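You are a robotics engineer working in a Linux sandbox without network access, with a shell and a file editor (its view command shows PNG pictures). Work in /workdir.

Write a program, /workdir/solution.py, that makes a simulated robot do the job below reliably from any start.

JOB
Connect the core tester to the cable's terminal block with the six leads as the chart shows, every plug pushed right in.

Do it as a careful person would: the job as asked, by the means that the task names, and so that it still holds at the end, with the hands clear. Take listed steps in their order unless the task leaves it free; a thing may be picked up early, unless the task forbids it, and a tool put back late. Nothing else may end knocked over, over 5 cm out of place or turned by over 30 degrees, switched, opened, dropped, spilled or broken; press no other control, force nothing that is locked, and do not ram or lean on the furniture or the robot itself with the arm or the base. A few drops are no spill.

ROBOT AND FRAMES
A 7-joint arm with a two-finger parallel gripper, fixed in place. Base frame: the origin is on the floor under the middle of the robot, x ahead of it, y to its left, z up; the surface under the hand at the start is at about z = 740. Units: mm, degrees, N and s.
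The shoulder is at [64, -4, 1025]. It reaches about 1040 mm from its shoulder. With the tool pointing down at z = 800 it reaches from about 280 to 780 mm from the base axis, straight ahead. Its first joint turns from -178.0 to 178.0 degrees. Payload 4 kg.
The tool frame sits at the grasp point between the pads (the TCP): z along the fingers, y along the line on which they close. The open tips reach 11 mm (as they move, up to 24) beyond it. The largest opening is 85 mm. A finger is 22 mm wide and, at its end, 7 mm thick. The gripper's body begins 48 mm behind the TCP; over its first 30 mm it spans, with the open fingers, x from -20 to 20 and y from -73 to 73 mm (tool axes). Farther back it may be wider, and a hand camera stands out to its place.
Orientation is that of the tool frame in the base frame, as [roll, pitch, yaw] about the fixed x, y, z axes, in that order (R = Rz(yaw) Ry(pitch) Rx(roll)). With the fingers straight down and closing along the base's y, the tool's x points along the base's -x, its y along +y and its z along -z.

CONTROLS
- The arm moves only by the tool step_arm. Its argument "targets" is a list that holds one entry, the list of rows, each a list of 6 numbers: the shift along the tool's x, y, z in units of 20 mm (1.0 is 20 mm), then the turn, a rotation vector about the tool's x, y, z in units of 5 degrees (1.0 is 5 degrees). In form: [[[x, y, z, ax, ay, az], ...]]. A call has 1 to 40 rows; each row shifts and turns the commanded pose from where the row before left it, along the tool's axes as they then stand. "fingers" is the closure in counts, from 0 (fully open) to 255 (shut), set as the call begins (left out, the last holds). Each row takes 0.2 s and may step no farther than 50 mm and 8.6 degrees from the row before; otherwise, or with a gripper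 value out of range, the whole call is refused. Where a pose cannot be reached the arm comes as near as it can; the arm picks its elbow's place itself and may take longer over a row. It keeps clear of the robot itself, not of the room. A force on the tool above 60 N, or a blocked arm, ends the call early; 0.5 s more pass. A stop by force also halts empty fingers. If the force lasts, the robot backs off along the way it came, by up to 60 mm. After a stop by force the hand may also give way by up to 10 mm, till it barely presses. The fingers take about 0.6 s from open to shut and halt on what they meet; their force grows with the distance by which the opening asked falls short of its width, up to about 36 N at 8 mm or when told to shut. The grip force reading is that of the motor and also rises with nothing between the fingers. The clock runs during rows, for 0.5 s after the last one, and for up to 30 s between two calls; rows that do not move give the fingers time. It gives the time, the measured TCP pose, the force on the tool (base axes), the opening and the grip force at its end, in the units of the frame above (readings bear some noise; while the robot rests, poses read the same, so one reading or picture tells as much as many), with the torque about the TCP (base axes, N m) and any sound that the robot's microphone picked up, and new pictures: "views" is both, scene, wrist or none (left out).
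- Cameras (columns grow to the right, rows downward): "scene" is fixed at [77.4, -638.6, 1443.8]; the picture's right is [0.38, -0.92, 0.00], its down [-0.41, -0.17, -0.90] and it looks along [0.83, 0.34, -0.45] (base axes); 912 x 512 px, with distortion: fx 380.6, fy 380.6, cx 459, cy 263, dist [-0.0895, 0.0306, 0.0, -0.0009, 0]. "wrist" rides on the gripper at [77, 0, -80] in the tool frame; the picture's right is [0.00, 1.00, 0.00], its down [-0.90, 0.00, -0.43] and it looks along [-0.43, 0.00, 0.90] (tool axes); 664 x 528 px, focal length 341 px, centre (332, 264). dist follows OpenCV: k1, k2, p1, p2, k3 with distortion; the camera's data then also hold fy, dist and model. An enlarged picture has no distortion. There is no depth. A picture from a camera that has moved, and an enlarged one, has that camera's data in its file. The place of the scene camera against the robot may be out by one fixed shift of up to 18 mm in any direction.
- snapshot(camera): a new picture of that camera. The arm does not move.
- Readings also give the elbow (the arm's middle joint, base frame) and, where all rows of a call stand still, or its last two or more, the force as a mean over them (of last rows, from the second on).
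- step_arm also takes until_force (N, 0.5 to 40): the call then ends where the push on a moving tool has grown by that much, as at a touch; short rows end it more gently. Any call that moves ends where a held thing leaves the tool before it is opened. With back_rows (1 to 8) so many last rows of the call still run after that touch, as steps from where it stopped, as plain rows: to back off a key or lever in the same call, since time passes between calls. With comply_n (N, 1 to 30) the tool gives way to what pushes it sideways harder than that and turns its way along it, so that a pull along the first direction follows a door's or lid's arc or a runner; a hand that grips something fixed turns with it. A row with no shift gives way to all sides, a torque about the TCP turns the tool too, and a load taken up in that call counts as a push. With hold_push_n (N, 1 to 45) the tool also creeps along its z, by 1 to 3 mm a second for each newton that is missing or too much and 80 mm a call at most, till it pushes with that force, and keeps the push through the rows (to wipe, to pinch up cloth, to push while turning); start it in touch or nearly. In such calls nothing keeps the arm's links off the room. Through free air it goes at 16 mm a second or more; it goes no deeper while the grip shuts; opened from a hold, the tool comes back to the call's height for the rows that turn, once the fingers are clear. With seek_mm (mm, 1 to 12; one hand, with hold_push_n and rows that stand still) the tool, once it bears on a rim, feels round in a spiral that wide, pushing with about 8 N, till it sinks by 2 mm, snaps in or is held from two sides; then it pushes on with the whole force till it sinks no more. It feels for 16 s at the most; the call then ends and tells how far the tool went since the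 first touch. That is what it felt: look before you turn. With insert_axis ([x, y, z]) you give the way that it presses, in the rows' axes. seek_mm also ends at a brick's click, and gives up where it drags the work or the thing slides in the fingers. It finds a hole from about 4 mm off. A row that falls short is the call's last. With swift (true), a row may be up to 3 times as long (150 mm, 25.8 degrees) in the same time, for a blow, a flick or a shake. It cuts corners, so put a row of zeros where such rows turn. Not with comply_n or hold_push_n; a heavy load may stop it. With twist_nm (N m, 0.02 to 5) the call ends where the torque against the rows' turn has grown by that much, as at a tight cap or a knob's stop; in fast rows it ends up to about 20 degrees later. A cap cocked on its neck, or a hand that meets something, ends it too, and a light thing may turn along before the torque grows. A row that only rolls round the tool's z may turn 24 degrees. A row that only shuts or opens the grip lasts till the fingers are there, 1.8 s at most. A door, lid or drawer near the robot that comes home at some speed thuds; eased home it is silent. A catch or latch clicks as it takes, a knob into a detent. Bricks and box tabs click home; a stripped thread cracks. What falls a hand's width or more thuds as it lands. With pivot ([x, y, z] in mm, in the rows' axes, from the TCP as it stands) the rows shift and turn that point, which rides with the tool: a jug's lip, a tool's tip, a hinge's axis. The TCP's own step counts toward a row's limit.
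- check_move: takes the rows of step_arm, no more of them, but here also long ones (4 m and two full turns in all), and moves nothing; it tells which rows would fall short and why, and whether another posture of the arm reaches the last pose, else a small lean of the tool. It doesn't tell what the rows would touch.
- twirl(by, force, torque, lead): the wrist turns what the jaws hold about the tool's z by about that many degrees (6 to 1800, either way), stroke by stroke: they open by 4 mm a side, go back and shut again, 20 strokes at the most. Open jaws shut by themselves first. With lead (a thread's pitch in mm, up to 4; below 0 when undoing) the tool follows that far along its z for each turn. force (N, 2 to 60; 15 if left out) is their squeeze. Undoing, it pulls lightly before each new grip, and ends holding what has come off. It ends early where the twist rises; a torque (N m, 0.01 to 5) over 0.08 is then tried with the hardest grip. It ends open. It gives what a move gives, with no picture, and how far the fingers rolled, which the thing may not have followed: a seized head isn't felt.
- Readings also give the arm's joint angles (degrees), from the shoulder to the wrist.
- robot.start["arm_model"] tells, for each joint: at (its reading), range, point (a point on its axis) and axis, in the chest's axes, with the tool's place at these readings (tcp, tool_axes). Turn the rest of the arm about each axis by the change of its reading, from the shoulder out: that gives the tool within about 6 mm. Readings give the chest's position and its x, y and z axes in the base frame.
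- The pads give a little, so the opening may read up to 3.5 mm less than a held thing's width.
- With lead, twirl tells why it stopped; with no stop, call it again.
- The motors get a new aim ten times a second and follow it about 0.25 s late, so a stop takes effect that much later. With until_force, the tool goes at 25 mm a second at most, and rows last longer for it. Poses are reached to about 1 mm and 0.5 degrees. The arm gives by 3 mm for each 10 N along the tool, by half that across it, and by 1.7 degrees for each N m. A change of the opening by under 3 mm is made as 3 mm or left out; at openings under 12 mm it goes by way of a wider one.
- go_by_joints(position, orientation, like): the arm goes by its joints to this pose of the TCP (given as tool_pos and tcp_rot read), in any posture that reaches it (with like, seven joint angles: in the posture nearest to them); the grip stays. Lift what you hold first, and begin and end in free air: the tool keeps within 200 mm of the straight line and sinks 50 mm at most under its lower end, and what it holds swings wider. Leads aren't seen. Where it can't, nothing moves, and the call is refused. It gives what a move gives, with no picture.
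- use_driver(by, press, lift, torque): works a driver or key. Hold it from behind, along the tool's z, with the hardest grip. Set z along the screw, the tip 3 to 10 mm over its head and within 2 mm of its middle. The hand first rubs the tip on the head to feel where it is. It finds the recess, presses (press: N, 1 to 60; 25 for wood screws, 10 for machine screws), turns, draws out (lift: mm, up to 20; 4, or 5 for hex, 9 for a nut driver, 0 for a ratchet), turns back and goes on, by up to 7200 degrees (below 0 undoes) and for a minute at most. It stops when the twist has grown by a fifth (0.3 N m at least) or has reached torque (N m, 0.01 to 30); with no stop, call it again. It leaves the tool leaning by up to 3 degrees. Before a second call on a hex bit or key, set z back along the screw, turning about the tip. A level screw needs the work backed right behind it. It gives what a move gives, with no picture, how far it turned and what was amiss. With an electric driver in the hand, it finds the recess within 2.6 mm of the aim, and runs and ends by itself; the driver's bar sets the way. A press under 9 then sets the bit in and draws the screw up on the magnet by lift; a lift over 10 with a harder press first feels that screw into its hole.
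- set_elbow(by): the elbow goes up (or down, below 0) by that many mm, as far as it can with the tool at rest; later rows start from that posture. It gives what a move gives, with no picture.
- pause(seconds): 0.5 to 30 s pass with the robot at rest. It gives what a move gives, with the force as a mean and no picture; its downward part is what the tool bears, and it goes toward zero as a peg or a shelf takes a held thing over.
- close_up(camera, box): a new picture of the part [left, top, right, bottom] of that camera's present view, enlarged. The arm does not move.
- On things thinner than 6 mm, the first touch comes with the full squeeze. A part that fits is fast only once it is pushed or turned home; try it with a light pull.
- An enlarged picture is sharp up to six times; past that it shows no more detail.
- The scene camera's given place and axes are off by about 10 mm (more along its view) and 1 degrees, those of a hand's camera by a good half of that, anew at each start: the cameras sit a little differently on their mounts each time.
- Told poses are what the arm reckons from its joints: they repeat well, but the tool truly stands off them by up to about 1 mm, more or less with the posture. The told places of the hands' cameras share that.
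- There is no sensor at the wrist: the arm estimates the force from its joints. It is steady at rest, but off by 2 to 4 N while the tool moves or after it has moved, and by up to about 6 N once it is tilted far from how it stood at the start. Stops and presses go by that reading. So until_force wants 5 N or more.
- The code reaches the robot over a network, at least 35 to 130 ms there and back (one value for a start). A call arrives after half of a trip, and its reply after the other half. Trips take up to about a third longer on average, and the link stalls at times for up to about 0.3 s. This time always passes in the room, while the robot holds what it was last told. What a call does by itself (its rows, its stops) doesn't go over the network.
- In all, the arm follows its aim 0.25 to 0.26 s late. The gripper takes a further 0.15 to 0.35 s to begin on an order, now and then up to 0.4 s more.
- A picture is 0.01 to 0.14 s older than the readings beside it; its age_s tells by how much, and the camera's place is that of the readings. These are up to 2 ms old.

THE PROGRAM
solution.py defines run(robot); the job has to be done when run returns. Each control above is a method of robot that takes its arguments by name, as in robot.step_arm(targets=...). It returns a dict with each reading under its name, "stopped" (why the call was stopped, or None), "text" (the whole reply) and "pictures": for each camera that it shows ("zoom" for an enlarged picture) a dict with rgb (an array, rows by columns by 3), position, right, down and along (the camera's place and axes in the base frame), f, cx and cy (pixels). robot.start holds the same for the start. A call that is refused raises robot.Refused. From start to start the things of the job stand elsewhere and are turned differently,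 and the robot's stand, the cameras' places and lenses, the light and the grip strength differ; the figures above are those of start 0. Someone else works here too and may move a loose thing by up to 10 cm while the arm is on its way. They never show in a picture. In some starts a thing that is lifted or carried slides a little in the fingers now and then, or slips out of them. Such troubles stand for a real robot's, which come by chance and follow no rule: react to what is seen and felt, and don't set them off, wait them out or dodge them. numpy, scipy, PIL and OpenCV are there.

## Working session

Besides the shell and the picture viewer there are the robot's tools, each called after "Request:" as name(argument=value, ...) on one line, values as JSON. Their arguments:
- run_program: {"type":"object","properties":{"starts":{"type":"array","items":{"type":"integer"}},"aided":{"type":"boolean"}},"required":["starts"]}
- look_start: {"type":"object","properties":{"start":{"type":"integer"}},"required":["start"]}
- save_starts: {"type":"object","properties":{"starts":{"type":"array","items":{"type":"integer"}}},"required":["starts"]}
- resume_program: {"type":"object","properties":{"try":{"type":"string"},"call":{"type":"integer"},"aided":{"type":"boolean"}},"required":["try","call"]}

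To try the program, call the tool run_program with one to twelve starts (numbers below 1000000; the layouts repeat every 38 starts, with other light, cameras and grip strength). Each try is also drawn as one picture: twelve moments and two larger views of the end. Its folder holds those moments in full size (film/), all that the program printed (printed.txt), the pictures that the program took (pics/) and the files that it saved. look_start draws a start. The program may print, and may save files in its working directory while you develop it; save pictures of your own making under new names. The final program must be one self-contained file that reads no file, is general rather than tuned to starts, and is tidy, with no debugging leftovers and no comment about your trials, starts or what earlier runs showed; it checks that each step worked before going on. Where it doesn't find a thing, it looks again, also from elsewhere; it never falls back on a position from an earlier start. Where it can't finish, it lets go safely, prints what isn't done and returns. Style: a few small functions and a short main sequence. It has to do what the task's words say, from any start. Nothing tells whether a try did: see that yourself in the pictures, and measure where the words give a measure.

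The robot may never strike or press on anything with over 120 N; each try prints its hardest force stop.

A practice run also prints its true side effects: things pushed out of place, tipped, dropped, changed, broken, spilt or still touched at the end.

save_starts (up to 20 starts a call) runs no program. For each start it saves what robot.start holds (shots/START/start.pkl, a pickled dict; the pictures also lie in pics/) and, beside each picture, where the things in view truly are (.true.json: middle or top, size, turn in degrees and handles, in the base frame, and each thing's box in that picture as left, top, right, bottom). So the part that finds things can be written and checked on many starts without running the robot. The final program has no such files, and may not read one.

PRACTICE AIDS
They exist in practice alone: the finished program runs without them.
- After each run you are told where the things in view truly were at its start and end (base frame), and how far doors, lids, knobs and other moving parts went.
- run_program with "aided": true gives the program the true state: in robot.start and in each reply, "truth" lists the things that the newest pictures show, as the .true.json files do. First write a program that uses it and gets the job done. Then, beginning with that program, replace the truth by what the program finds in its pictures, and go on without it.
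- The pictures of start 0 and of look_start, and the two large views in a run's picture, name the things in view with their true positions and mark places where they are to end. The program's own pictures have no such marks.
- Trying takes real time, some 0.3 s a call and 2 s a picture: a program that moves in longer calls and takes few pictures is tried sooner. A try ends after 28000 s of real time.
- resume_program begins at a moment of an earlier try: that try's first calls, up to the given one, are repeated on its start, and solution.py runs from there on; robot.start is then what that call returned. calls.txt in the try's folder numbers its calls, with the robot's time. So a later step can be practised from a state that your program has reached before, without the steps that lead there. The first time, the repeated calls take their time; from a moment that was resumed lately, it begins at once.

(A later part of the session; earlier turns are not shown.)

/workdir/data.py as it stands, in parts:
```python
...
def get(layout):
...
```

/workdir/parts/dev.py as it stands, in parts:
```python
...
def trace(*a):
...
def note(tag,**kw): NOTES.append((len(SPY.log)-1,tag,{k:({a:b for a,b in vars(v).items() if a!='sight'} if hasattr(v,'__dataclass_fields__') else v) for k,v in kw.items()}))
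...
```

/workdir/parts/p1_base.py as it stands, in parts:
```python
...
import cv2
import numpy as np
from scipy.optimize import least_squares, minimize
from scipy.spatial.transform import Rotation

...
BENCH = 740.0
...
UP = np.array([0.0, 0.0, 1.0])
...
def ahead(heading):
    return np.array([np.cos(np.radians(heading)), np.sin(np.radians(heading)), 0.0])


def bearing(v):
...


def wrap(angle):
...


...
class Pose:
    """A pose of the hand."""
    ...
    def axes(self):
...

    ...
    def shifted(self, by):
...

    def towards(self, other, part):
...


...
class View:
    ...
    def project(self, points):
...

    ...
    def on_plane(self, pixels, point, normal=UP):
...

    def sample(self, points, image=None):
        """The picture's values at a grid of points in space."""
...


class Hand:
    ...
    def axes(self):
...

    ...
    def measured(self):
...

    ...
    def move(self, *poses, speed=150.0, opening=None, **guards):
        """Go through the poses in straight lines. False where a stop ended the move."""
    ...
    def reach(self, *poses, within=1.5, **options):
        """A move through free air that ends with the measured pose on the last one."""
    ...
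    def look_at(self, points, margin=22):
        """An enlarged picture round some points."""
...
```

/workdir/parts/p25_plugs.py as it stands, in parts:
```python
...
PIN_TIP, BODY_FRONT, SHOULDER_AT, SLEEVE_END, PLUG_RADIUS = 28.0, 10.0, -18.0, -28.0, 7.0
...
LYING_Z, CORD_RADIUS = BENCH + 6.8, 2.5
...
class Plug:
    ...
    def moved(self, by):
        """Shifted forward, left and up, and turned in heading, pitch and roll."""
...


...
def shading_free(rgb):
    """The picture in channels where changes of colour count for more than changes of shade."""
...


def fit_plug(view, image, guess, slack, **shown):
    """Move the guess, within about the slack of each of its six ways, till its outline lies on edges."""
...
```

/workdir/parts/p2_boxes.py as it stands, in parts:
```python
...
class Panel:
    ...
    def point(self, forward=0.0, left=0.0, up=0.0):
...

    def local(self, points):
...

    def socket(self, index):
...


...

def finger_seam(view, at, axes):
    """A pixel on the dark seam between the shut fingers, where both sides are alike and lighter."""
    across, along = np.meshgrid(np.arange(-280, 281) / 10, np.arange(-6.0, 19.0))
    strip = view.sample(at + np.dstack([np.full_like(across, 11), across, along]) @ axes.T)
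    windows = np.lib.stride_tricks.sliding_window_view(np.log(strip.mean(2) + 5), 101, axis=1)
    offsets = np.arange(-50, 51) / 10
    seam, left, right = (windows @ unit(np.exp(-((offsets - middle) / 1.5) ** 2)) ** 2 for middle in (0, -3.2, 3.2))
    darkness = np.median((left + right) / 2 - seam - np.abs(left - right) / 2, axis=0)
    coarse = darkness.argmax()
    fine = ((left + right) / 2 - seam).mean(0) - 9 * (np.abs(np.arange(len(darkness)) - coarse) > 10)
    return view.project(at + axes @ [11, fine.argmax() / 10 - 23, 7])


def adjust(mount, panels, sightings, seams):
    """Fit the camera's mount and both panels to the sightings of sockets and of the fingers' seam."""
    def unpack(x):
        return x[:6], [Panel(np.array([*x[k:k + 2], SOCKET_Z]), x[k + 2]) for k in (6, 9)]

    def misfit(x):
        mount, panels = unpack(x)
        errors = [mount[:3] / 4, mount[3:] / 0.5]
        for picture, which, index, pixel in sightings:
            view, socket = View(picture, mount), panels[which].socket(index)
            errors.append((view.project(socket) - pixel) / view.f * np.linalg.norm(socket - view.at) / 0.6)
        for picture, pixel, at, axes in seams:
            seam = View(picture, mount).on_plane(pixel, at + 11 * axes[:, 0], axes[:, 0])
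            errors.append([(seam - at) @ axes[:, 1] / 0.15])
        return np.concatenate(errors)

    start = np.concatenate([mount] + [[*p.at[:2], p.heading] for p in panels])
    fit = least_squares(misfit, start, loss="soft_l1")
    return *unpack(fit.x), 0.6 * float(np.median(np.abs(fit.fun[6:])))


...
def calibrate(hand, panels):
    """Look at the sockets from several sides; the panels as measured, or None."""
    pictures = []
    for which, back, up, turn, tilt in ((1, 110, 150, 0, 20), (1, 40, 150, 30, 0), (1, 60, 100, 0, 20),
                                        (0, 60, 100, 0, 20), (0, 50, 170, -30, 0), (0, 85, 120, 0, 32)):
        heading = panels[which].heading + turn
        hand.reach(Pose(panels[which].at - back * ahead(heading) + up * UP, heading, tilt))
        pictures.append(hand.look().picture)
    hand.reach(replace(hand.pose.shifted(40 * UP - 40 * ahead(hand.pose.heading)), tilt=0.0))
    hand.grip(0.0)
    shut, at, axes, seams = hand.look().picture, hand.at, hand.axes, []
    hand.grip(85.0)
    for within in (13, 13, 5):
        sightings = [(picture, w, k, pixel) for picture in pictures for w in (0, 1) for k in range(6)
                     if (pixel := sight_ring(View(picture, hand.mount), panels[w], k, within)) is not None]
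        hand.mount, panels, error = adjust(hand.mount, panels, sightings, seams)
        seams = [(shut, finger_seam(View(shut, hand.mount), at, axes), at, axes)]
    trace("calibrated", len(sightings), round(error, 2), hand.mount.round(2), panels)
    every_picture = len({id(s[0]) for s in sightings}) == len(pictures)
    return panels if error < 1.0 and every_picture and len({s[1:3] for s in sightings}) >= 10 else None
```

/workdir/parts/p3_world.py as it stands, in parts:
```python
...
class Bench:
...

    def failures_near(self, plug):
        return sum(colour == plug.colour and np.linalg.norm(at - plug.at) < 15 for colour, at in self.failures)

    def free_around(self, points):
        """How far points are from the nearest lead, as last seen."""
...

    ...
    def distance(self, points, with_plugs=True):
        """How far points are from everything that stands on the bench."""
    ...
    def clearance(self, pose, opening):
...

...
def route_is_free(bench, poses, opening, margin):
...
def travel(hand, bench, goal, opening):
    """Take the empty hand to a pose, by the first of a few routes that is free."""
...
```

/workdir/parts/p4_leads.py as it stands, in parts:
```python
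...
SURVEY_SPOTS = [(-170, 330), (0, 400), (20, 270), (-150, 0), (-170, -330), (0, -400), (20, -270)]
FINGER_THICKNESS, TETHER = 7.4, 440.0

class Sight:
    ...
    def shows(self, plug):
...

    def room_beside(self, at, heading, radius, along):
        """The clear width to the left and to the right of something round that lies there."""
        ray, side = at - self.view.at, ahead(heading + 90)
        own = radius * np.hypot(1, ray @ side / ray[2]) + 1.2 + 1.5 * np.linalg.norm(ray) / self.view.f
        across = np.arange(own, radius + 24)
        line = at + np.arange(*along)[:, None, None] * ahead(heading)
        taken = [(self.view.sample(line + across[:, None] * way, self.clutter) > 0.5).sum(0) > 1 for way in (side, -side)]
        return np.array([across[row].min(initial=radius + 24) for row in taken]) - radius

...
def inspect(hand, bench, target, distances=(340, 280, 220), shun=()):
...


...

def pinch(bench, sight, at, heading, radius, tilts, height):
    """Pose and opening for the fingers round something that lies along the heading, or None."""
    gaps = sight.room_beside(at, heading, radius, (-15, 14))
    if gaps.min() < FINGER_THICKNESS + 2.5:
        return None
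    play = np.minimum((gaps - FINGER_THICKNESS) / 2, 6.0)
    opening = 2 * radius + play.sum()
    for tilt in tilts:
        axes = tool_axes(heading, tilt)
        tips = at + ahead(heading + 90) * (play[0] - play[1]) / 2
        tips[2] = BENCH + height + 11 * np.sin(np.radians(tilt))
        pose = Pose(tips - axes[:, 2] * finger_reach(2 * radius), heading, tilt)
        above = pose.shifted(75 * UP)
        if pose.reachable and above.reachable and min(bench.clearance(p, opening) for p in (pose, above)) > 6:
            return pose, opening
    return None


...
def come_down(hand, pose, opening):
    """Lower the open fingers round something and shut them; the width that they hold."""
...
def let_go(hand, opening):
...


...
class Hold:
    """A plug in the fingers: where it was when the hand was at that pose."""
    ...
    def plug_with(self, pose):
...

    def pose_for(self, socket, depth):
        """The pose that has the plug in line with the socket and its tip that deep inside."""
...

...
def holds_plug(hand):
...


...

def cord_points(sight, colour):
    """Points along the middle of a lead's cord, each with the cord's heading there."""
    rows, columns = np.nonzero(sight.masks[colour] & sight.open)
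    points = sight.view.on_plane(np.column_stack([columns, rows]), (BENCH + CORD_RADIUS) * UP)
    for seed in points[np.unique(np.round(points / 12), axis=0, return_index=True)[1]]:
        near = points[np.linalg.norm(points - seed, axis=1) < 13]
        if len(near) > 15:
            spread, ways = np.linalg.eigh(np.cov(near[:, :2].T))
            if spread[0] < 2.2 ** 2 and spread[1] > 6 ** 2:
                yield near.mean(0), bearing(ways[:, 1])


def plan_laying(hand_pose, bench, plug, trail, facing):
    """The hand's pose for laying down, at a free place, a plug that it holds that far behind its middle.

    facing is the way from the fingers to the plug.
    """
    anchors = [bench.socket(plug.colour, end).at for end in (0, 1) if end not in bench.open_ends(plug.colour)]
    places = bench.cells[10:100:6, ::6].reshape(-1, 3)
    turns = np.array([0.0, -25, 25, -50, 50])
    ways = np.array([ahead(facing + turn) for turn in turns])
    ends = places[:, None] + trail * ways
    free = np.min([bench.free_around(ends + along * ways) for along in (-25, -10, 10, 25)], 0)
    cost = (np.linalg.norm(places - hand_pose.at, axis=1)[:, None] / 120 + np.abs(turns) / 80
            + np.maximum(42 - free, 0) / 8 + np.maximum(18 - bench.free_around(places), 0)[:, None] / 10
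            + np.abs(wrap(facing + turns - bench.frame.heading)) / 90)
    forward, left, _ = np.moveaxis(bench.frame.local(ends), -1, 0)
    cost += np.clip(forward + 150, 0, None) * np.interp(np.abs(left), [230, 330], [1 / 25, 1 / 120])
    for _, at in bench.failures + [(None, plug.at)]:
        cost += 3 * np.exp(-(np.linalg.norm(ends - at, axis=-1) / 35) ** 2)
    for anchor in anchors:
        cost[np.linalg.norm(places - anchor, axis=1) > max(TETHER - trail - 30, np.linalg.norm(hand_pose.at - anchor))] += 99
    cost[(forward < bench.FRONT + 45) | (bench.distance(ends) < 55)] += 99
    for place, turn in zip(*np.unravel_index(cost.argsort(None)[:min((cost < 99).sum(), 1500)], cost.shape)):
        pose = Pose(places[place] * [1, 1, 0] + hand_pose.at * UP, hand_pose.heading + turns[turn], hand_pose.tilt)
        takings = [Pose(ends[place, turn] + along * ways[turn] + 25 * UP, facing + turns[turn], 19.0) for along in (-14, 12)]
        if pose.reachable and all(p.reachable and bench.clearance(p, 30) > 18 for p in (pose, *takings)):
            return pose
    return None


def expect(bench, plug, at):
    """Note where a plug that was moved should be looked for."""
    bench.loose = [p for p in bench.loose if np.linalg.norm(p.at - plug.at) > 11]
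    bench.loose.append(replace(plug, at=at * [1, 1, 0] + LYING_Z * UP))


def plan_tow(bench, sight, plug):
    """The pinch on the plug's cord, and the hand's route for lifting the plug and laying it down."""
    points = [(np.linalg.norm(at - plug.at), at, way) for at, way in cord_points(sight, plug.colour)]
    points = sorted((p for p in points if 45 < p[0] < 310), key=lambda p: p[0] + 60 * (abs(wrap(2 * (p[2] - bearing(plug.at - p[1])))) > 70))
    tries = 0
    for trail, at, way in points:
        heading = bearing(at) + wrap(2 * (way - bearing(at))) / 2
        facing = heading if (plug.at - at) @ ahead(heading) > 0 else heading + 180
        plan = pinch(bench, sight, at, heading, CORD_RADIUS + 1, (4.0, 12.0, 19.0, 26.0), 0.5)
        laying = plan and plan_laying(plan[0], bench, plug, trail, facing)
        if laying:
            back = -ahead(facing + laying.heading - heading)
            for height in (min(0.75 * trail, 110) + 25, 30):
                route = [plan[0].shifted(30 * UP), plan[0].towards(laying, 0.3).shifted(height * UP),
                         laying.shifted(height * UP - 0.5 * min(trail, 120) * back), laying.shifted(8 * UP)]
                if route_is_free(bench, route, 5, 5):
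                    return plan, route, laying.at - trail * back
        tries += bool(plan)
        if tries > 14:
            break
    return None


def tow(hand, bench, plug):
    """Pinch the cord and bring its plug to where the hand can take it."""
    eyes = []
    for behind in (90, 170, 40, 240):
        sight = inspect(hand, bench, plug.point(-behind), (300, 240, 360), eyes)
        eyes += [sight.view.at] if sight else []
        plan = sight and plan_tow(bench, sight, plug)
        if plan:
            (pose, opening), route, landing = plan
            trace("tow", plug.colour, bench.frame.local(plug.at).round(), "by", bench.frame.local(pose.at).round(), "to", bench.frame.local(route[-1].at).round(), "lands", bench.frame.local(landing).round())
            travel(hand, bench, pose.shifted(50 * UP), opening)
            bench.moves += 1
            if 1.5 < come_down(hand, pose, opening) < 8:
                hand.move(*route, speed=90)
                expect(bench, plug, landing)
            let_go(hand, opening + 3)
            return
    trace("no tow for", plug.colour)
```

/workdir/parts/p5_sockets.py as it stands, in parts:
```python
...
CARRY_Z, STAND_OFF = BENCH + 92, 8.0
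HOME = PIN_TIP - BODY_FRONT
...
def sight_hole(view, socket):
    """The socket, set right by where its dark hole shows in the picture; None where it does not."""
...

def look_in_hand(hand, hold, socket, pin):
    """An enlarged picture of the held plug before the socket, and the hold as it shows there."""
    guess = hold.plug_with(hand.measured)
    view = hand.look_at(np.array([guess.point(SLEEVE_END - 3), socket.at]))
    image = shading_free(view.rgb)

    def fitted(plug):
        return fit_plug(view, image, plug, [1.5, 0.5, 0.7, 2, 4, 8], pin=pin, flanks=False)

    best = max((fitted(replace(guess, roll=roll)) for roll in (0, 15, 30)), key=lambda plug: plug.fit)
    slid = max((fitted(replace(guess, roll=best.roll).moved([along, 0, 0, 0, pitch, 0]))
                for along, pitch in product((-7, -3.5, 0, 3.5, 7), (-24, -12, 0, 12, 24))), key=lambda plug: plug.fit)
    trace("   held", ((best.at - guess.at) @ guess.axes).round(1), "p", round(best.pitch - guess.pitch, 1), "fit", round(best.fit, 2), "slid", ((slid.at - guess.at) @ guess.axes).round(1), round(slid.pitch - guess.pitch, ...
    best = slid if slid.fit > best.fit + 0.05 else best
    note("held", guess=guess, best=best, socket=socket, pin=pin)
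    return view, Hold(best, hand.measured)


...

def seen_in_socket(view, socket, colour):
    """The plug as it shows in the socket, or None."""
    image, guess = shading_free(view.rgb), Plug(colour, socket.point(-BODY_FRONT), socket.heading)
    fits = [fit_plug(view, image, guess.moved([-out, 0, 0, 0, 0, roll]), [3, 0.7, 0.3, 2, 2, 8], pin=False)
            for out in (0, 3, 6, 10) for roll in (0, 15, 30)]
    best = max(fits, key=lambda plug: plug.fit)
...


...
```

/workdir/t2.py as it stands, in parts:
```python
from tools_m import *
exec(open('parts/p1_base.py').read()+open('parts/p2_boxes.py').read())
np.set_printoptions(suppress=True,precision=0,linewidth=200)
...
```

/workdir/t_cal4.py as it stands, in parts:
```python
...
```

```bash
cd /workdir && mkdir -p old/parts_v2 && cp parts/*.py old/parts_v2/ && python3 - <<'EOF'
def sub(p,a,b,new):
    s=open(p).read(); i=s.index(a); j=s.index(b,i) if b else len(s)
    open(p,'w').write(s[:i]+new+s[j:])
def rep(p,a,b):
    s=open(p).read(); assert s.count(a)==1,(a,s.count(a)); open(p,'w').write(s.replace(a,b))

p='parts/p2_boxes.py'
sub(p,'def finger_seam','def adjust','''def finger_seam(view, at, axes):
    """A pixel on the seam between the shut fingers: a dark line with the same look on both sides."""
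    across, along = np.meshgrid(np.arange(-330, 331) / 10, np.arange(-4.0, 19.0))
    strip = view.sample(at + np.dstack([np.full_like(across, 11), across, along]) @ axes.T)
    windows = sliding_window_view(np.log(np.median(strip.mean(2), axis=0) + 5), 221)
    offsets = np.arange(-110, 111) / 10
    seam, flanks = np.exp(-(offsets / 1.0) ** 2), np.exp(-((np.abs(offsets) - 3) / 1.2) ** 2)
    darkness = windows @ (flanks / flanks.sum() - seam / seam.sum())
    coarse = (darkness - 1.5 * np.abs(windows - windows[:, ::-1]).mean(1)).argmax()
    darkness[np.abs(np.arange(len(darkness)) - coarse) > 12] = -np.inf
    return view.project(at + axes @ [11, darkness.argmax() / 10 - 22, 7])


''')
rep(p,"    hand.reach(replace(hand.pose.shifted(40 * UP - 40 * ahead(hand.pose.heading)), tilt=0.0))\n",
      "    hand.reach(Pose(panels[0].point(-135, -60, 60), panels[0].heading, 0.0))\n")
rep('parts/p1_base.py',"import numpy as np\n","import numpy as np\nfrom numpy.lib.stride_tricks import sliding_window_view\n")
rep('parts/p1_base.py',"least_squares, minimize","least_squares")

p='parts/p5_sockets.py'
sub(p,'def look_in_hand','def seen_in_socket','''def look_in_hand(hand, hold, socket):
    """An enlarged picture of the held plug before the socket, and the hold as it shows there."""
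    guess = hold.plug_with(hand.measured)
    view = hand.look_at(np.array([guess.point(SLEEVE_END - 3), socket.at]))
    image = shading_free(view.rgb)

    def fitted(plug):
        return fit_plug(view, image, plug, [1.5, 0.5, 0.7, 2, 4, 8], flanks=False)

    best = max((fitted(replace(guess, roll=roll)) for roll in (0, 15, 30)), key=lambda plug: plug.fit)
    slid = max((fitted(replace(guess, roll=best.roll).moved([along, 0, 0.12 * abs(pitch), 0, pitch, 0]))
                for along, pitch in product((-7, -3.5, 0, 3.5, 7), (-24, -12, 0, 12, 24))), key=lambda plug: plug.fit)
    trace("   held", ((best.at - guess.at) @ guess.axes).round(1), "p", round(best.pitch - guess.pitch, 1), "fit", round(best.fit, 2), "slid", ((slid.at - guess.at) @ guess.axes).round(1), round(slid.pitch - guess.pitch, 1), round(slid.fit, 2), "SLID" * int(slid.fit > best.fit + 0.06))
    best = slid if slid.fit > best.fit + 0.06 else best
    note("held", guess=guess, best=best, socket=socket)
    return view, Hold(best, hand.measured)


def advance(hand, hold, socket, depth, **options):
    """Move the pin's tip along the socket's axis, making up for what the arm stands off it."""
    hand.move(hand.pose.shifted(socket.point(depth) - socket.point(*hold.tip(hand, socket))), **options)


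def enter(hand, hold, socket):
    """Aim the pin at the socket and slide it in, again after a miss. The hold, and whether it is in."""
    for _ in range(4):
        view, hold = look_in_hand(hand, hold, socket)
        hole = sight_hole(view, socket) or socket
        if not holds_plug(hand) or abs(hold.plug_with(hold.pose_for(hole, 0)).pitch) > 7:
            break
        hand.move(hold.pose_for(hole, -STAND_OFF + 2), speed=30)
        advance(hand, hold, hole, -4.0, speed=20)
        advance(hand, hold, hole, -1.5, speed=15)
        trace("   at", hold.tip(hand, hole).round(1))
        advance(hand, hold, hole, 8.0, speed=10, until_force=9)
        trace("   in", hold.tip(hand, hole).round(1))
        if hold.tip(hand, hole)[0] > 4.5:
            return hold, holds_plug(hand)
        view, hold = look_in_hand(hand, hold, hole)
        tip = hold.plug.point(PIN_TIP)
        touch = view.on_plane(view.project(tip), hole.at, ahead(hole.heading))
        if np.linalg.norm(touch - tip) < 5:
            hold = Hold(replace(hold.plug, at=hold.plug.at + touch - tip), hold.pose)
        trace("MISS")
        hand.move(hand.pose.shifted(-(STAND_OFF + 5) * ahead(hole.heading)), speed=30)
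        hand.reach(hold.pose_for(hole, -STAND_OFF - 3), speed=30)
    return hold, False


def push_home(hand, hold, socket):
    """Push till the plug has snapped in and goes no deeper, then ease off. Whether it snapped.

    The wrist gives under the load; aiming up and tilting by as much keeps the push straight.
    """
    way, start, idle, snapped = ahead(socket.heading), hand.pose, hand.force, False
    rise, relief, strain = 0.1 + np.tan(np.radians(start.tilt)), np.zeros(3), 0.0
    for step in range(1, 22):
        before, after_snap = hold.tip(hand, socket)[0], snapped
        lead = max(strain, 0) + 2.0 * (strain > 1.5)
        aim = Pose(start.at + 4.0 * step * way + rise * lead * UP + relief, start.heading, start.tilt + 0.12 * lead)
        free = hand.move(aim, speed=14)
        depth, load, strain = hold.tip(hand, socket)[0], hand.force - idle, (hand.pose.at - hand.at) @ way
        push, side_load = -load @ way, load - (load @ way) * way
        relief += (side_load - np.clip(side_load, -2, 2)) * [0.3, 0.3, 0.12]
        snapped = snapped or "snap" in str(hand.reading.get("heard"))
        trace("   push", round(depth, 1), round(push, 1), (load @ ahead(socket.heading + 90)).round(), load[2].round(), round(hand.measured.tilt - start.tilt, 1))
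        if not free or (after_snap and depth - before < 1.3 and push > 12) or depth > HOME + 5.5 or push > 48:
            break
    hand.move(start.shifted(((hand.at - start.at) @ way + 2) * way), speed=40)
    return snapped


''')

p='parts/p3_world.py'
rep(p,"np.linalg.norm(at - plug.at) < 15 for","np.linalg.norm(at - plug.at) < 11 for")

p='parts/p4_leads.py'
rep(p,"FINGER_THICKNESS, TETHER = 7.4, 440.0","FINGER_THICKNESS, TETHER = 7.4, 450.0")
rep(p,'''def pinch(bench, sight, at, heading, radius, tilts, height):
    """Pose and opening for the fingers round something that lies along the heading, or None."""
    gaps = sight.room_beside(at, heading, radius, (-15, 14))
    if gaps.min() < FINGER_THICKNESS + 2.5:''','''def pinch(bench, sight, at, heading, radius, tilts, height, least_play=2.5):
    """Pose and opening for the fingers round something that lies along the heading, or None."""
    gaps = sight.room_beside(at, heading, radius)
    if gaps.min() < FINGER_THICKNESS + least_play:''')
rep(p,"def room_beside(self, at, heading, radius, along):","def room_beside(self, at, heading, radius):")
rep(p,"np.arange(*along)[:, None, None]","np.arange(-14, 14)[:, None, None]")
sub(p,'def cord_points','def plan_laying','''def follow_cord(sight, plug):
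    """Follow the cord from its plug; where it lies alone: its length so far, the place and the way back."""
    own = np.float32(sight.masks[plug.colour] & sight.open)
    likely = np.maximum(own, 0.45 * np.maximum(sight.clutter, ~sight.open))
    turn, bend = (a.ravel() for a in np.meshgrid(np.arange(-30.0, 31, 5), np.arange(-12.0, 13, 3)))
    at, heading, unseen = plug.point(SLEEVE_END) * [1, 1, 0] + (BENCH + CORD_RADIUS) * UP, plug.heading + 180, 0
    for length in np.arange(6.0, 300, 6) - SLEEVE_END:
        ways = np.moveaxis(ahead(heading + turn[:, None] + bend[:, None] * np.arange(8)), 0, -1)
        arcs, sides = at + 3 * ways.cumsum(1), np.cross(UP, ways)
        cover = np.mean([sight.view.sample(arcs + off * sides, likely) for off in (-1.7, 0, 1.7)], (0, 2))
        best = (cover - (turn / 90) ** 2 - (bend / 45) ** 2).argmax()
        at, heading, across = arcs[best, 1], bearing(ways[best, 1] + ways[best, 2]), np.arange(-7, 7.1, 0.5)
        profile = sight.view.sample(at + across[None, :, None] * sides[best, 1], own)[0]
        unseen = 0 if profile[10:-10].max() > 0.5 else unseen + 1
        if unseen > 7:
            return
        if not unseen and 3 < 0.5 * profile.sum() < 8:
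            at = at + (across @ profile / profile.sum()) * sides[best, 1]
            yield length, at, heading + 180


''')
sub(p,'def plan_laying','def expect','''def plan_laying(hand_pose, bench, plug, trail, facing):
    """The hand's pose for laying down, at a free place, a plug that it holds that far behind its middle.

    facing is the plug's heading as it trails from the fingers.
    """
    places = bench.cells[10:100:6, ::6].reshape(-1, 3)
    turns = np.array([0.0, -25, 25, -50, 50])
    ways = ahead(facing + turns).T
    ends = places[:, None] + trail * ways
    free = np.min([bench.free_around(ends + along * ways) for along in (-25, -10, 10, 25)], 0)
    cost = (np.linalg.norm(places - hand_pose.at, axis=1)[:, None] / 120 + np.abs(turns) / 80
            + np.maximum(42 - free, 0) / 8 + np.maximum(18 - bench.free_around(places), 0)[:, None] / 10
            + np.abs(wrap(facing + turns - bench.frame.heading)) / 90)
    forward, left, _ = np.moveaxis(bench.frame.local(ends), -1, 0)
    cost += np.clip(forward + 150, 0, None) * np.interp(np.abs(left), [230, 330], [1 / 25, 1 / 120])
    for _, at in bench.failures + [(None, plug.at)]:
        cost += 3 * np.exp(-(np.linalg.norm(ends - at, axis=-1) / 35) ** 2)
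    cost[bench.slack(plug.colour, places, trail) < min(40, bench.slack(plug.colour, hand_pose.at, trail))] += 99
    cost[(forward < bench.FRONT + 45) | (bench.distance(ends) < 55)] += 99
    for place, turn in zip(*np.unravel_index(cost.argsort(None)[:min((cost < 99).sum(), 1500)], cost.shape)):
        pose = Pose(places[place] * [1, 1, 0] + hand_pose.at * UP, hand_pose.heading + turns[turn], hand_pose.tilt)
        takings = [Pose(ends[place, turn] + along * ways[turn] + 25 * UP, facing + turns[turn], 19.0) for along in (-14, 12)]
        if pose.reachable and all(p.reachable and bench.clearance(p, 30) > 18 for p in (pose, *takings)):
            return pose
    return None


''')
sub(p,'def plan_tow',None,'''def plan_tow(bench, sight, plug):
    """A pinch on the plug's cord or pin, the hand's route for laying the plug elsewhere, and that place."""
    holds = [(*place, CORD_RADIUS + 1, 2.5) for place in follow_cord(sight, plug) if place[0] > 42][::2]
    if sight.shows(plug):
        holds.insert(4, (-26.0, plug.point(26), plug.heading, 2.0, 0.0))
    tries = 0
    for trail, at, facing, radius, play in holds:
        heading = bearing(at) + wrap(2 * (facing - bearing(at))) / 2
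        plan = pinch(bench, sight, at, heading, radius, (4.0, 12.0, 19.0, 26.0), 0.5, play)
        laying = plan and plan_laying(plan[0], bench, plug, trail, facing)
        if laying:
            way, sag = ahead(facing + laying.heading - heading), np.clip(trail, 15, 140)
            for height in (0.75 * sag + 25, 30):
                route = [plan[0].shifted(30 * UP), plan[0].towards(laying, 0.3).shifted(height * UP),
                         laying.shifted(height * UP + 0.5 * sag * way), laying.shifted(8 * UP)]
                slack = min(bench.slack(plug.colour, pose.at, trail) for pose in route[1:])
                if route_is_free(bench, route, 5, 5) and (slack > 10 or height == 30):
                    return plan, route, laying.at + trail * way
        tries += bool(plan)
        if tries > 14:
            break
    return None


def tow(hand, bench, plug):
    """Pinch the lead and bring its plug to where the hand can take it; give way where it pulls taut."""
    eyes = []
    for behind in (70, 130, 30, 190):
        sight = inspect(hand, bench, plug.point(-behind), (300, 240, 360), eyes)
        eyes += [sight.view.at] if sight else []
        plan = sight and plan_tow(bench, sight, plug)
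        note("towplan", plug=plug, plan=plan and (plan[0][0].at, plan[1][-1].at, plan[2]))
        if plan:
            (pose, opening), route, landing = plan
            trace("tow", plug.colour, bench.frame.local(plug.at).round(), "by", bench.frame.local(pose.at).round(), "to", bench.frame.local(route[-1].at).round(), "lands", bench.frame.local(landing).round())
            travel(hand, bench, pose.shifted(50 * UP), opening)
            bench.moves += 1
            if 0.8 < come_down(hand, pose, opening) < 8:
                if not hand.move(*route, speed=90, until_force=12):
                    eased = hand.pose.towards(pose, 0.25)
                    hand.move(eased.shifted((route[-1].at[2] - eased.at[2]) * UP), speed=60)
                    landing = plug.at
                expect(bench, plug, landing)
            let_go(hand, max(opening + 3, 22))
            return
    trace("no tow for", plug.colour)


''')
rep('parts/p3_world.py','''    def failures_near(''','''    def slack(self, colour, points, trail):
        """How much cord is to spare with a lead held at those points, that far from its loose plug."""
        for end in (0, 1):
            if (colour, end) in self.plugged:
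                return TETHER - trail - np.linalg.norm(points - self.socket(colour, end).at, axis=-1)
        return np.full(np.shape(points)[:-1], TETHER)

    def failures_near(''')
rep('parts/p1_base.py',"    return np.array([np.cos(np.radians(heading)), np.sin(np.radians(heading)), 0.0])","    return np.array([np.cos(np.radians(heading)), np.sin(np.radians(heading)), 0.0 * heading])")
EOF
./mk.sh; python3 t_cal4.py | cut -c1-130; cat t_plan.py
```

```text
runs/012_start2 [10, 8, 8, 8, 8, 8] 0.1 [ 2.8 -1.9 11.4  0.6 -0.1 -0.4] was [ 2.8 -1.9 11.5] noseam 2.1
runs/012_start4 [10, 11, 8, 8, 9, 9] 0.15 [ 1.8 -2.5  3.5  0.1  0.1  0.5] was [ 1.8 -2.5  3.5] noseam 2.9
runs/012_start9 [11, 11, 8, 8, 12, 9] 0.16 [-8.4 -4.4 -6.7  0.2 -0.5 -0.2] was [-8.5 -4.5 -6.6] noseam -7.6
runs/013_start0 [11, 8, 9, 9, 8, 9] 0.12 [-1.9  3.2  1.1  0.2 -0.2 -0. ] was [-1.9  3.2  1.1] noseam -1.8
runs/013_start1 [10, 7, 8, 8, 12, 9] 0.09 [-10.6  -0.9  10.8  -0.1  -0.7   0.9] was [-2.8 -2.3 10.1] noseam -11.0
runs/013_start10 [11, 10, 8, 8, 9, 9] 0.1 [ 6.3 -0.3  2.3 -0.1  0.4  0.2] was [ 6.3 -0.3  2.3] noseam 5.4
runs/013_start11 [10, 9, 8, 8, 12, 9] 0.44 [-4.8 -5.3  1.   0.1  0.5 -0.2] was [-4.5 -5.1  0.5] noseam -8.7
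runs/013_start12 [10, 8, 8, 8, 8, 9] 0.1 [-0.7  1.1 13.3  0.5 -0.4  0.2] was [-0.6  1.1 13.2] noseam -1.0
runs/013_start13 [11, 7, 8, 8, 9, 9] 0.14 [-1.5 -0.3 -4.6  0.6  0.2  0.2] was [-1.4 -0.3 -4.6] noseam -2.2
runs/013_start2 [10, 8, 8, 8, 8, 8] 0.11 [ 3.1 -1.8 11.5  0.6 -0.1 -0.3] was [ 3.1 -1.8 11.5] noseam 2.2
runs/013_start3 [10, 9, 8, 8, 10, 9] 0.12 [-3.5 -2.  10.7 -0.   0.  -0.1] was [-3.6 -2.  10.7] noseam -3.9
runs/013_start5 [11, 7, 9, 9, 9, 10] 0.11 [  0.5   3.2 -13.7  -0.3  -0.5  -0.7] was [  0.5   3.2 -13.7] noseam 0.3
runs/013_start6 [11, 9, 8, 8, 8, 9] 0.14 [ 1.7 -0.7  3.9 -0.5  0.1  0.5] was [ 1.6 -0.7  4. ] noseam 1.5
runs/013_start8 [10, 9, 8, 8, 12, 9] 0.13 [-1.4 -4.2 -0.7  0.  -0.  -0.4] was [-1.4 -4.3 -0.6] noseam -0.9
runs/013_start9 [11, 11, 8, 8, 12, 9] 0.12 [-8.2 -4.1 -6.1  0.1 -0.6 -0.3] was [-8.1 -4.1 -6.1] noseam -8.2
# offline: plans on the stored surveys
from data import *
import sol, time
from sol import *
class FH:
    def __init__(s,v,r): s.v=v; s.at=np.array(r['tool_pos']); s.axes=Rotation.from_euler('xyz',r['tcp_rot'],degrees=True).as_matrix(); s.width=4
    def look(s): return s.v
    def __getattr__(s,n): return lambda *a,**k: 0.0
for L in range(38):
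    bench,views,plugs,mount,log=get(L)
    S=[look_over(FH(v,r),bench) for tag,kw,v,r in views if tag=='survey']
    E=sorted(bench.loose,key=lambda p:effort(bench,p))
    out=[]; t0=time.time()
    for p in E:
        g=plan_grasp(bench,p)
        if g is None:
            plan=next((q for s in S if (q:=plan_tow(bench,s,p))),None)
            out.append(p.colour[0].upper()+(str(bench.frame.local(p.at)[:2].round().astype(int).tolist())+'>'+str(bench.frame.local(plan[2])[:2].round().astype(int).tolist()) if plan else '!').replace(' ',''))
        else: out.append(p.colour[0])
    if L<14 or any('!' in o for o in out): print(L,len(E),' '.join(out),round(time.time()-t0,1))
```

```bash
cd /workdir && ls && wc -l parts/*.py && cat parts/p1_base.py
```

```text
__pycache__
base.py
calib0.py
data.py
ins.py
logs.py
meas.py
mk.sh
mos.py
old
parts
pics
runs
shots
sm.py
sol.py
solution.py
start0
t1.py
t2.py
t3.py
t_cal.py
t_cal2.py
t_cal3.py
t_cal4.py
t_cal5.py
t_cal6.py
t_col.py
t_comp.py
t_comp2.py
t_cross.py
t_cross2.py
t_det.py
t_det2.py
t_held.py
t_held2.py
t_held3.py
t_held4.py
t_held5.py
t_held6.py
t_hole.py
t_plan.py
t_plan0.py
t_tr.py
tmp
tools_m.py
vw.py
   31 parts/dev.py
  234 parts/p1_base.py
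  148 parts/p25_plugs.py
  189 parts/p2_boxes.py
  149 parts/p3_world.py
  313 parts/p4_leads.py
  202 parts/p5_sockets.py
   31 parts/p6_main.py
   22 parts/x_data.py
    9 parts/x_tour.py
 1328 total
"""Connect the core tester to the cable's terminal block with the six leads.

Units are mm, degrees and N. The hand's attitude is a heading (the way a held plug
points) and a tilt (the fingers leaning that way).
"""
from collections import Counter
from copy import copy
from dataclasses import dataclass, replace
from itertools import combinations, product

import cv2
import numpy as np
from numpy.lib.stride_tricks import sliding_window_view
from scipy.optimize import least_squares
from scipy.spatial.transform import Rotation

# The chart: lead colour -> (tester socket, terminal of the cable).
CHART = {"red": (1, "L2"), "yellow": (2, "L1"), "green": (3, "EARTH"),
         "blue": (4, "N"), "white": (5, "ARMOUR"), "orange": (6, "L3")}
TERMINALS = ["L1", "L2", "L3", "N", "EARTH", "ARMOUR"]
COLOURS = list(CHART)

BENCH = 740.0
SOCKET_Z, SOCKET_PITCH, RING_RADIUS = BENCH + 45, 33.0, 11.5
BOX_SPACING = 226.0
UP = np.array([0.0, 0.0, 1.0])

SHOULDER = np.array([60.0, 0.0, 1025.0])
WRIST_REACH, WRIST_TO_TCP = (258.0, 722.0), 309.5
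CAMERA_IN_TOOL = np.array([77.0, 0.0, -80.0])


class GiveUp(Exception):
    """The job cannot go on."""


# ---------------------------------------------------------------- geometry

def ahead(heading):
    return np.array([np.cos(np.radians(heading)), np.sin(np.radians(heading)), 0.0 * heading])


def bearing(v):
    return float(np.degrees(np.arctan2(v[1], v[0])))


def wrap(angle):
    return (angle + 180.0) % 360.0 - 180.0


def unit(v):
    return v / np.linalg.norm(v, axis=-1, keepdims=True)


def tool_axes(heading, tilt):
    s, c = np.sin(np.radians(tilt)), np.cos(np.radians(tilt))
    f = ahead(heading)
    return np.column_stack([-f * c - UP * s, ahead(heading + 90), f * s - UP * c])


@dataclass
class Pose:
    """A pose of the hand."""
    at: np.ndarray
    heading: float
    tilt: float

    def __post_init__(self):
        self.heading = bearing(self.at) + wrap(self.heading - bearing(self.at))

    @property
    def axes(self):
        return tool_axes(self.heading, self.tilt)

    @property
    def reachable(self):
        span = self.at - WRIST_TO_TCP * self.axes[:, 2] - SHOULDER
        return (WRIST_REACH[0] < np.linalg.norm(span) < WRIST_REACH[1] and np.hypot(*span[:2]) > 220
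                and abs(self.heading - bearing(self.at)) < 140)

    def shifted(self, by):
        return replace(self, at=self.at + by)

    def towards(self, other, part):
        return Pose(self.at + (other.at - self.at) * part,
                    self.heading + (other.heading - self.heading) * part,
                    self.tilt + (other.tilt - self.tilt) * part)


def rest_pose(azimuth):
    return Pose(ahead(azimuth) * 470 + UP * 1010, azimuth, 15.0)


# ---------------------------------------------------------------- hand and camera

class View:
    """A picture of the hand camera, with the mount's error taken out."""

    def __init__(self, picture, mount):
        self.picture, self.rgb = picture, picture["rgb"]
        self.f, self.centre = picture["f"], np.array([picture["cx"], picture["cy"]]) - 0.5
        told = np.column_stack([picture[k] for k in ("right", "down", "along")])
        self.at = picture["position"] + told @ mount[:3]
        self.axes = told @ Rotation.from_rotvec(mount[3:6], degrees=True).as_matrix()

    def project(self, points):
        local = (points - self.at) @ self.axes
        return local[..., :2] / np.maximum(local[..., 2:], 1.0) * self.f + self.centre

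    def rays(self, pixels):
        flat = (np.asarray(pixels, float) - self.centre) / self.f
        return np.concatenate([flat, np.ones_like(flat[..., :1])], -1) @ self.axes.T

    def on_plane(self, pixels, point, normal=UP):
        rays = self.rays(pixels)
        return self.at + rays * (((point - self.at) @ normal) / (rays @ normal))[..., None]

    def sample(self, points, image=None):
        """The picture's values at a grid of points in space."""
        pixels = self.project(points).astype(np.float32)
        return cv2.remap(self.rgb if image is None else image, pixels[..., 0], pixels[..., 1],
                         cv2.INTER_LINEAR)


class Hand:
    """Moves the arm to absolute poses and keeps track of the commanded one."""

    def __init__(self, robot):
        self.robot, self.reading = robot, robot.start
        self.mount, self.opening = np.zeros(6), 85.0
        self.adopt_reading()

    @property
    def at(self):
        return np.array(self.reading["tool_pos"], float)

    @property
    def axes(self):
        return Rotation.from_euler("xyz", self.reading["tcp_rot"], degrees=True).as_matrix()

    @property
    def force(self):
        return np.array(self.reading.get("mean force", self.reading["ft_force"]), float)

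    @property
    def measured(self):
        heading = bearing(self.axes[:, 1]) - 90
        return Pose(self.at, heading, np.degrees(np.arcsin(self.axes[:, 2] @ ahead(heading))))

    @property
    def width(self):
        return self.reading["grip_width"]

    def adopt_reading(self):
        self.pose, self.aim = self.measured, self.axes

    def move(self, *poses, speed=150.0, opening=None, **guards):
        """Go through the poses in straight lines. False where a stop ended the move."""
        if opening is not None:
            self.opening = opening
        path = []
        for start, end in zip((self.pose,) + poses, poses):
            turn = np.hypot(end.heading - start.heading, end.tilt - start.tilt)
            count = int(max(np.linalg.norm(end.at - start.at) / (0.2 * speed), turn / 7.0)) + 1
            path += [start.towards(end, k / count) for k in range(1, count + 1)]
        return self.follow(path + [path[-1]], **guards)

    def follow(self, path, **guards):
        fingers = int(np.clip(round((86.5 - self.opening) * 2.93), 0, 255)) if self.opening else 255
        for first in range(0, len(path), 40):
            rows = []
            for pose in path[first:first + 40]:
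                turn = Rotation.from_matrix(self.aim.T @ pose.axes).as_rotvec(degrees=True)
                rows.append([*((pose.at - self.pose.at) @ self.aim / 20).tolist(), *(turn / 5).tolist()])
                self.pose, self.aim = pose, pose.axes
            self.reading = self.robot.step_arm(targets=[rows], fingers=fingers, **guards)
            if self.reading["stopped"] or "out of reach" in self.reading["text"]:
                self.adopt_reading()
                return False
        return True

    @property
    def in_posture(self):
        """Elbow out to the right and wrist flipped: so the hand can turn far both ways."""
        _, shoulder, upper_arm, _, forearm, wrist, _ = self.reading["joint angles"]
        return shoulder > 0 and -110 < upper_arm < -10 and forearm < -40 and wrist < 0

    def take_posture(self, azimuth):
        for turn in (0, -20, 20, -40):
            pose = rest_pose(azimuth + turn)
            try:
                self.reading = self.robot.go_by_joints(
                    position=pose.at.tolist(), like=[azimuth + turn - 45, 40, -70, 100, -130, -70, -35],
                    orientation=Rotation.from_matrix(pose.axes).as_euler("xyz", degrees=True).tolist())
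            except self.robot.Refused as refusal:
                trace("refused", refusal)
                continue
            self.adopt_reading()
            trace("posture", self.reading["joint angles"], self.reading["time_s"], self.reading["stopped"])
            if self.in_posture:
                return

    def reach(self, *poses, within=1.5, **options):
        """A move through free air that ends with the measured pose on the last one."""
        arrived = self.move(*poses, **options)
        for _ in range(3):
            turn = Rotation.from_matrix(self.axes.T @ poses[-1].axes).magnitude()
            if not arrived or (np.linalg.norm(self.at - poses[-1].at) < within and turn < 0.02):
                break
            self.adopt_reading()
            arrived = self.move(poses[-1], speed=50)
        return arrived

    def grip(self, opening):
        self.opening = opening
        self.follow([self.pose] * 4)
        return self.width

    def look(self):
        self.last_view = View(self.robot.snapshot(camera="wrist")["pictures"]["wrist"], self.mount)
        self.camera = self.axes.T @ (self.last_view.at - self.at), self.axes.T @ self.last_view.axes
        return self.last_view

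    def look_at(self, points, margin=22):
        """An enlarged picture round some points."""
        view, (place, axes) = copy(self.last_view), self.camera
        view.at, view.axes = self.at + self.axes @ place, self.axes @ axes
        pixels, size = view.project(points), np.array(view.rgb.shape[1::-1])
        half = size * min(((np.ptp(pixels, axis=0) / 2 + margin) / size).max(), 0.5)
        middle = np.clip((pixels.min(0) + pixels.max(0)) / 2, half, size - half)
        reply = self.robot.close_up(camera="wrist", box=[int(v) for v in (*(middle - half), *(middle + half))])
        return View(reply["pictures"]["zoom"], self.mount)
```

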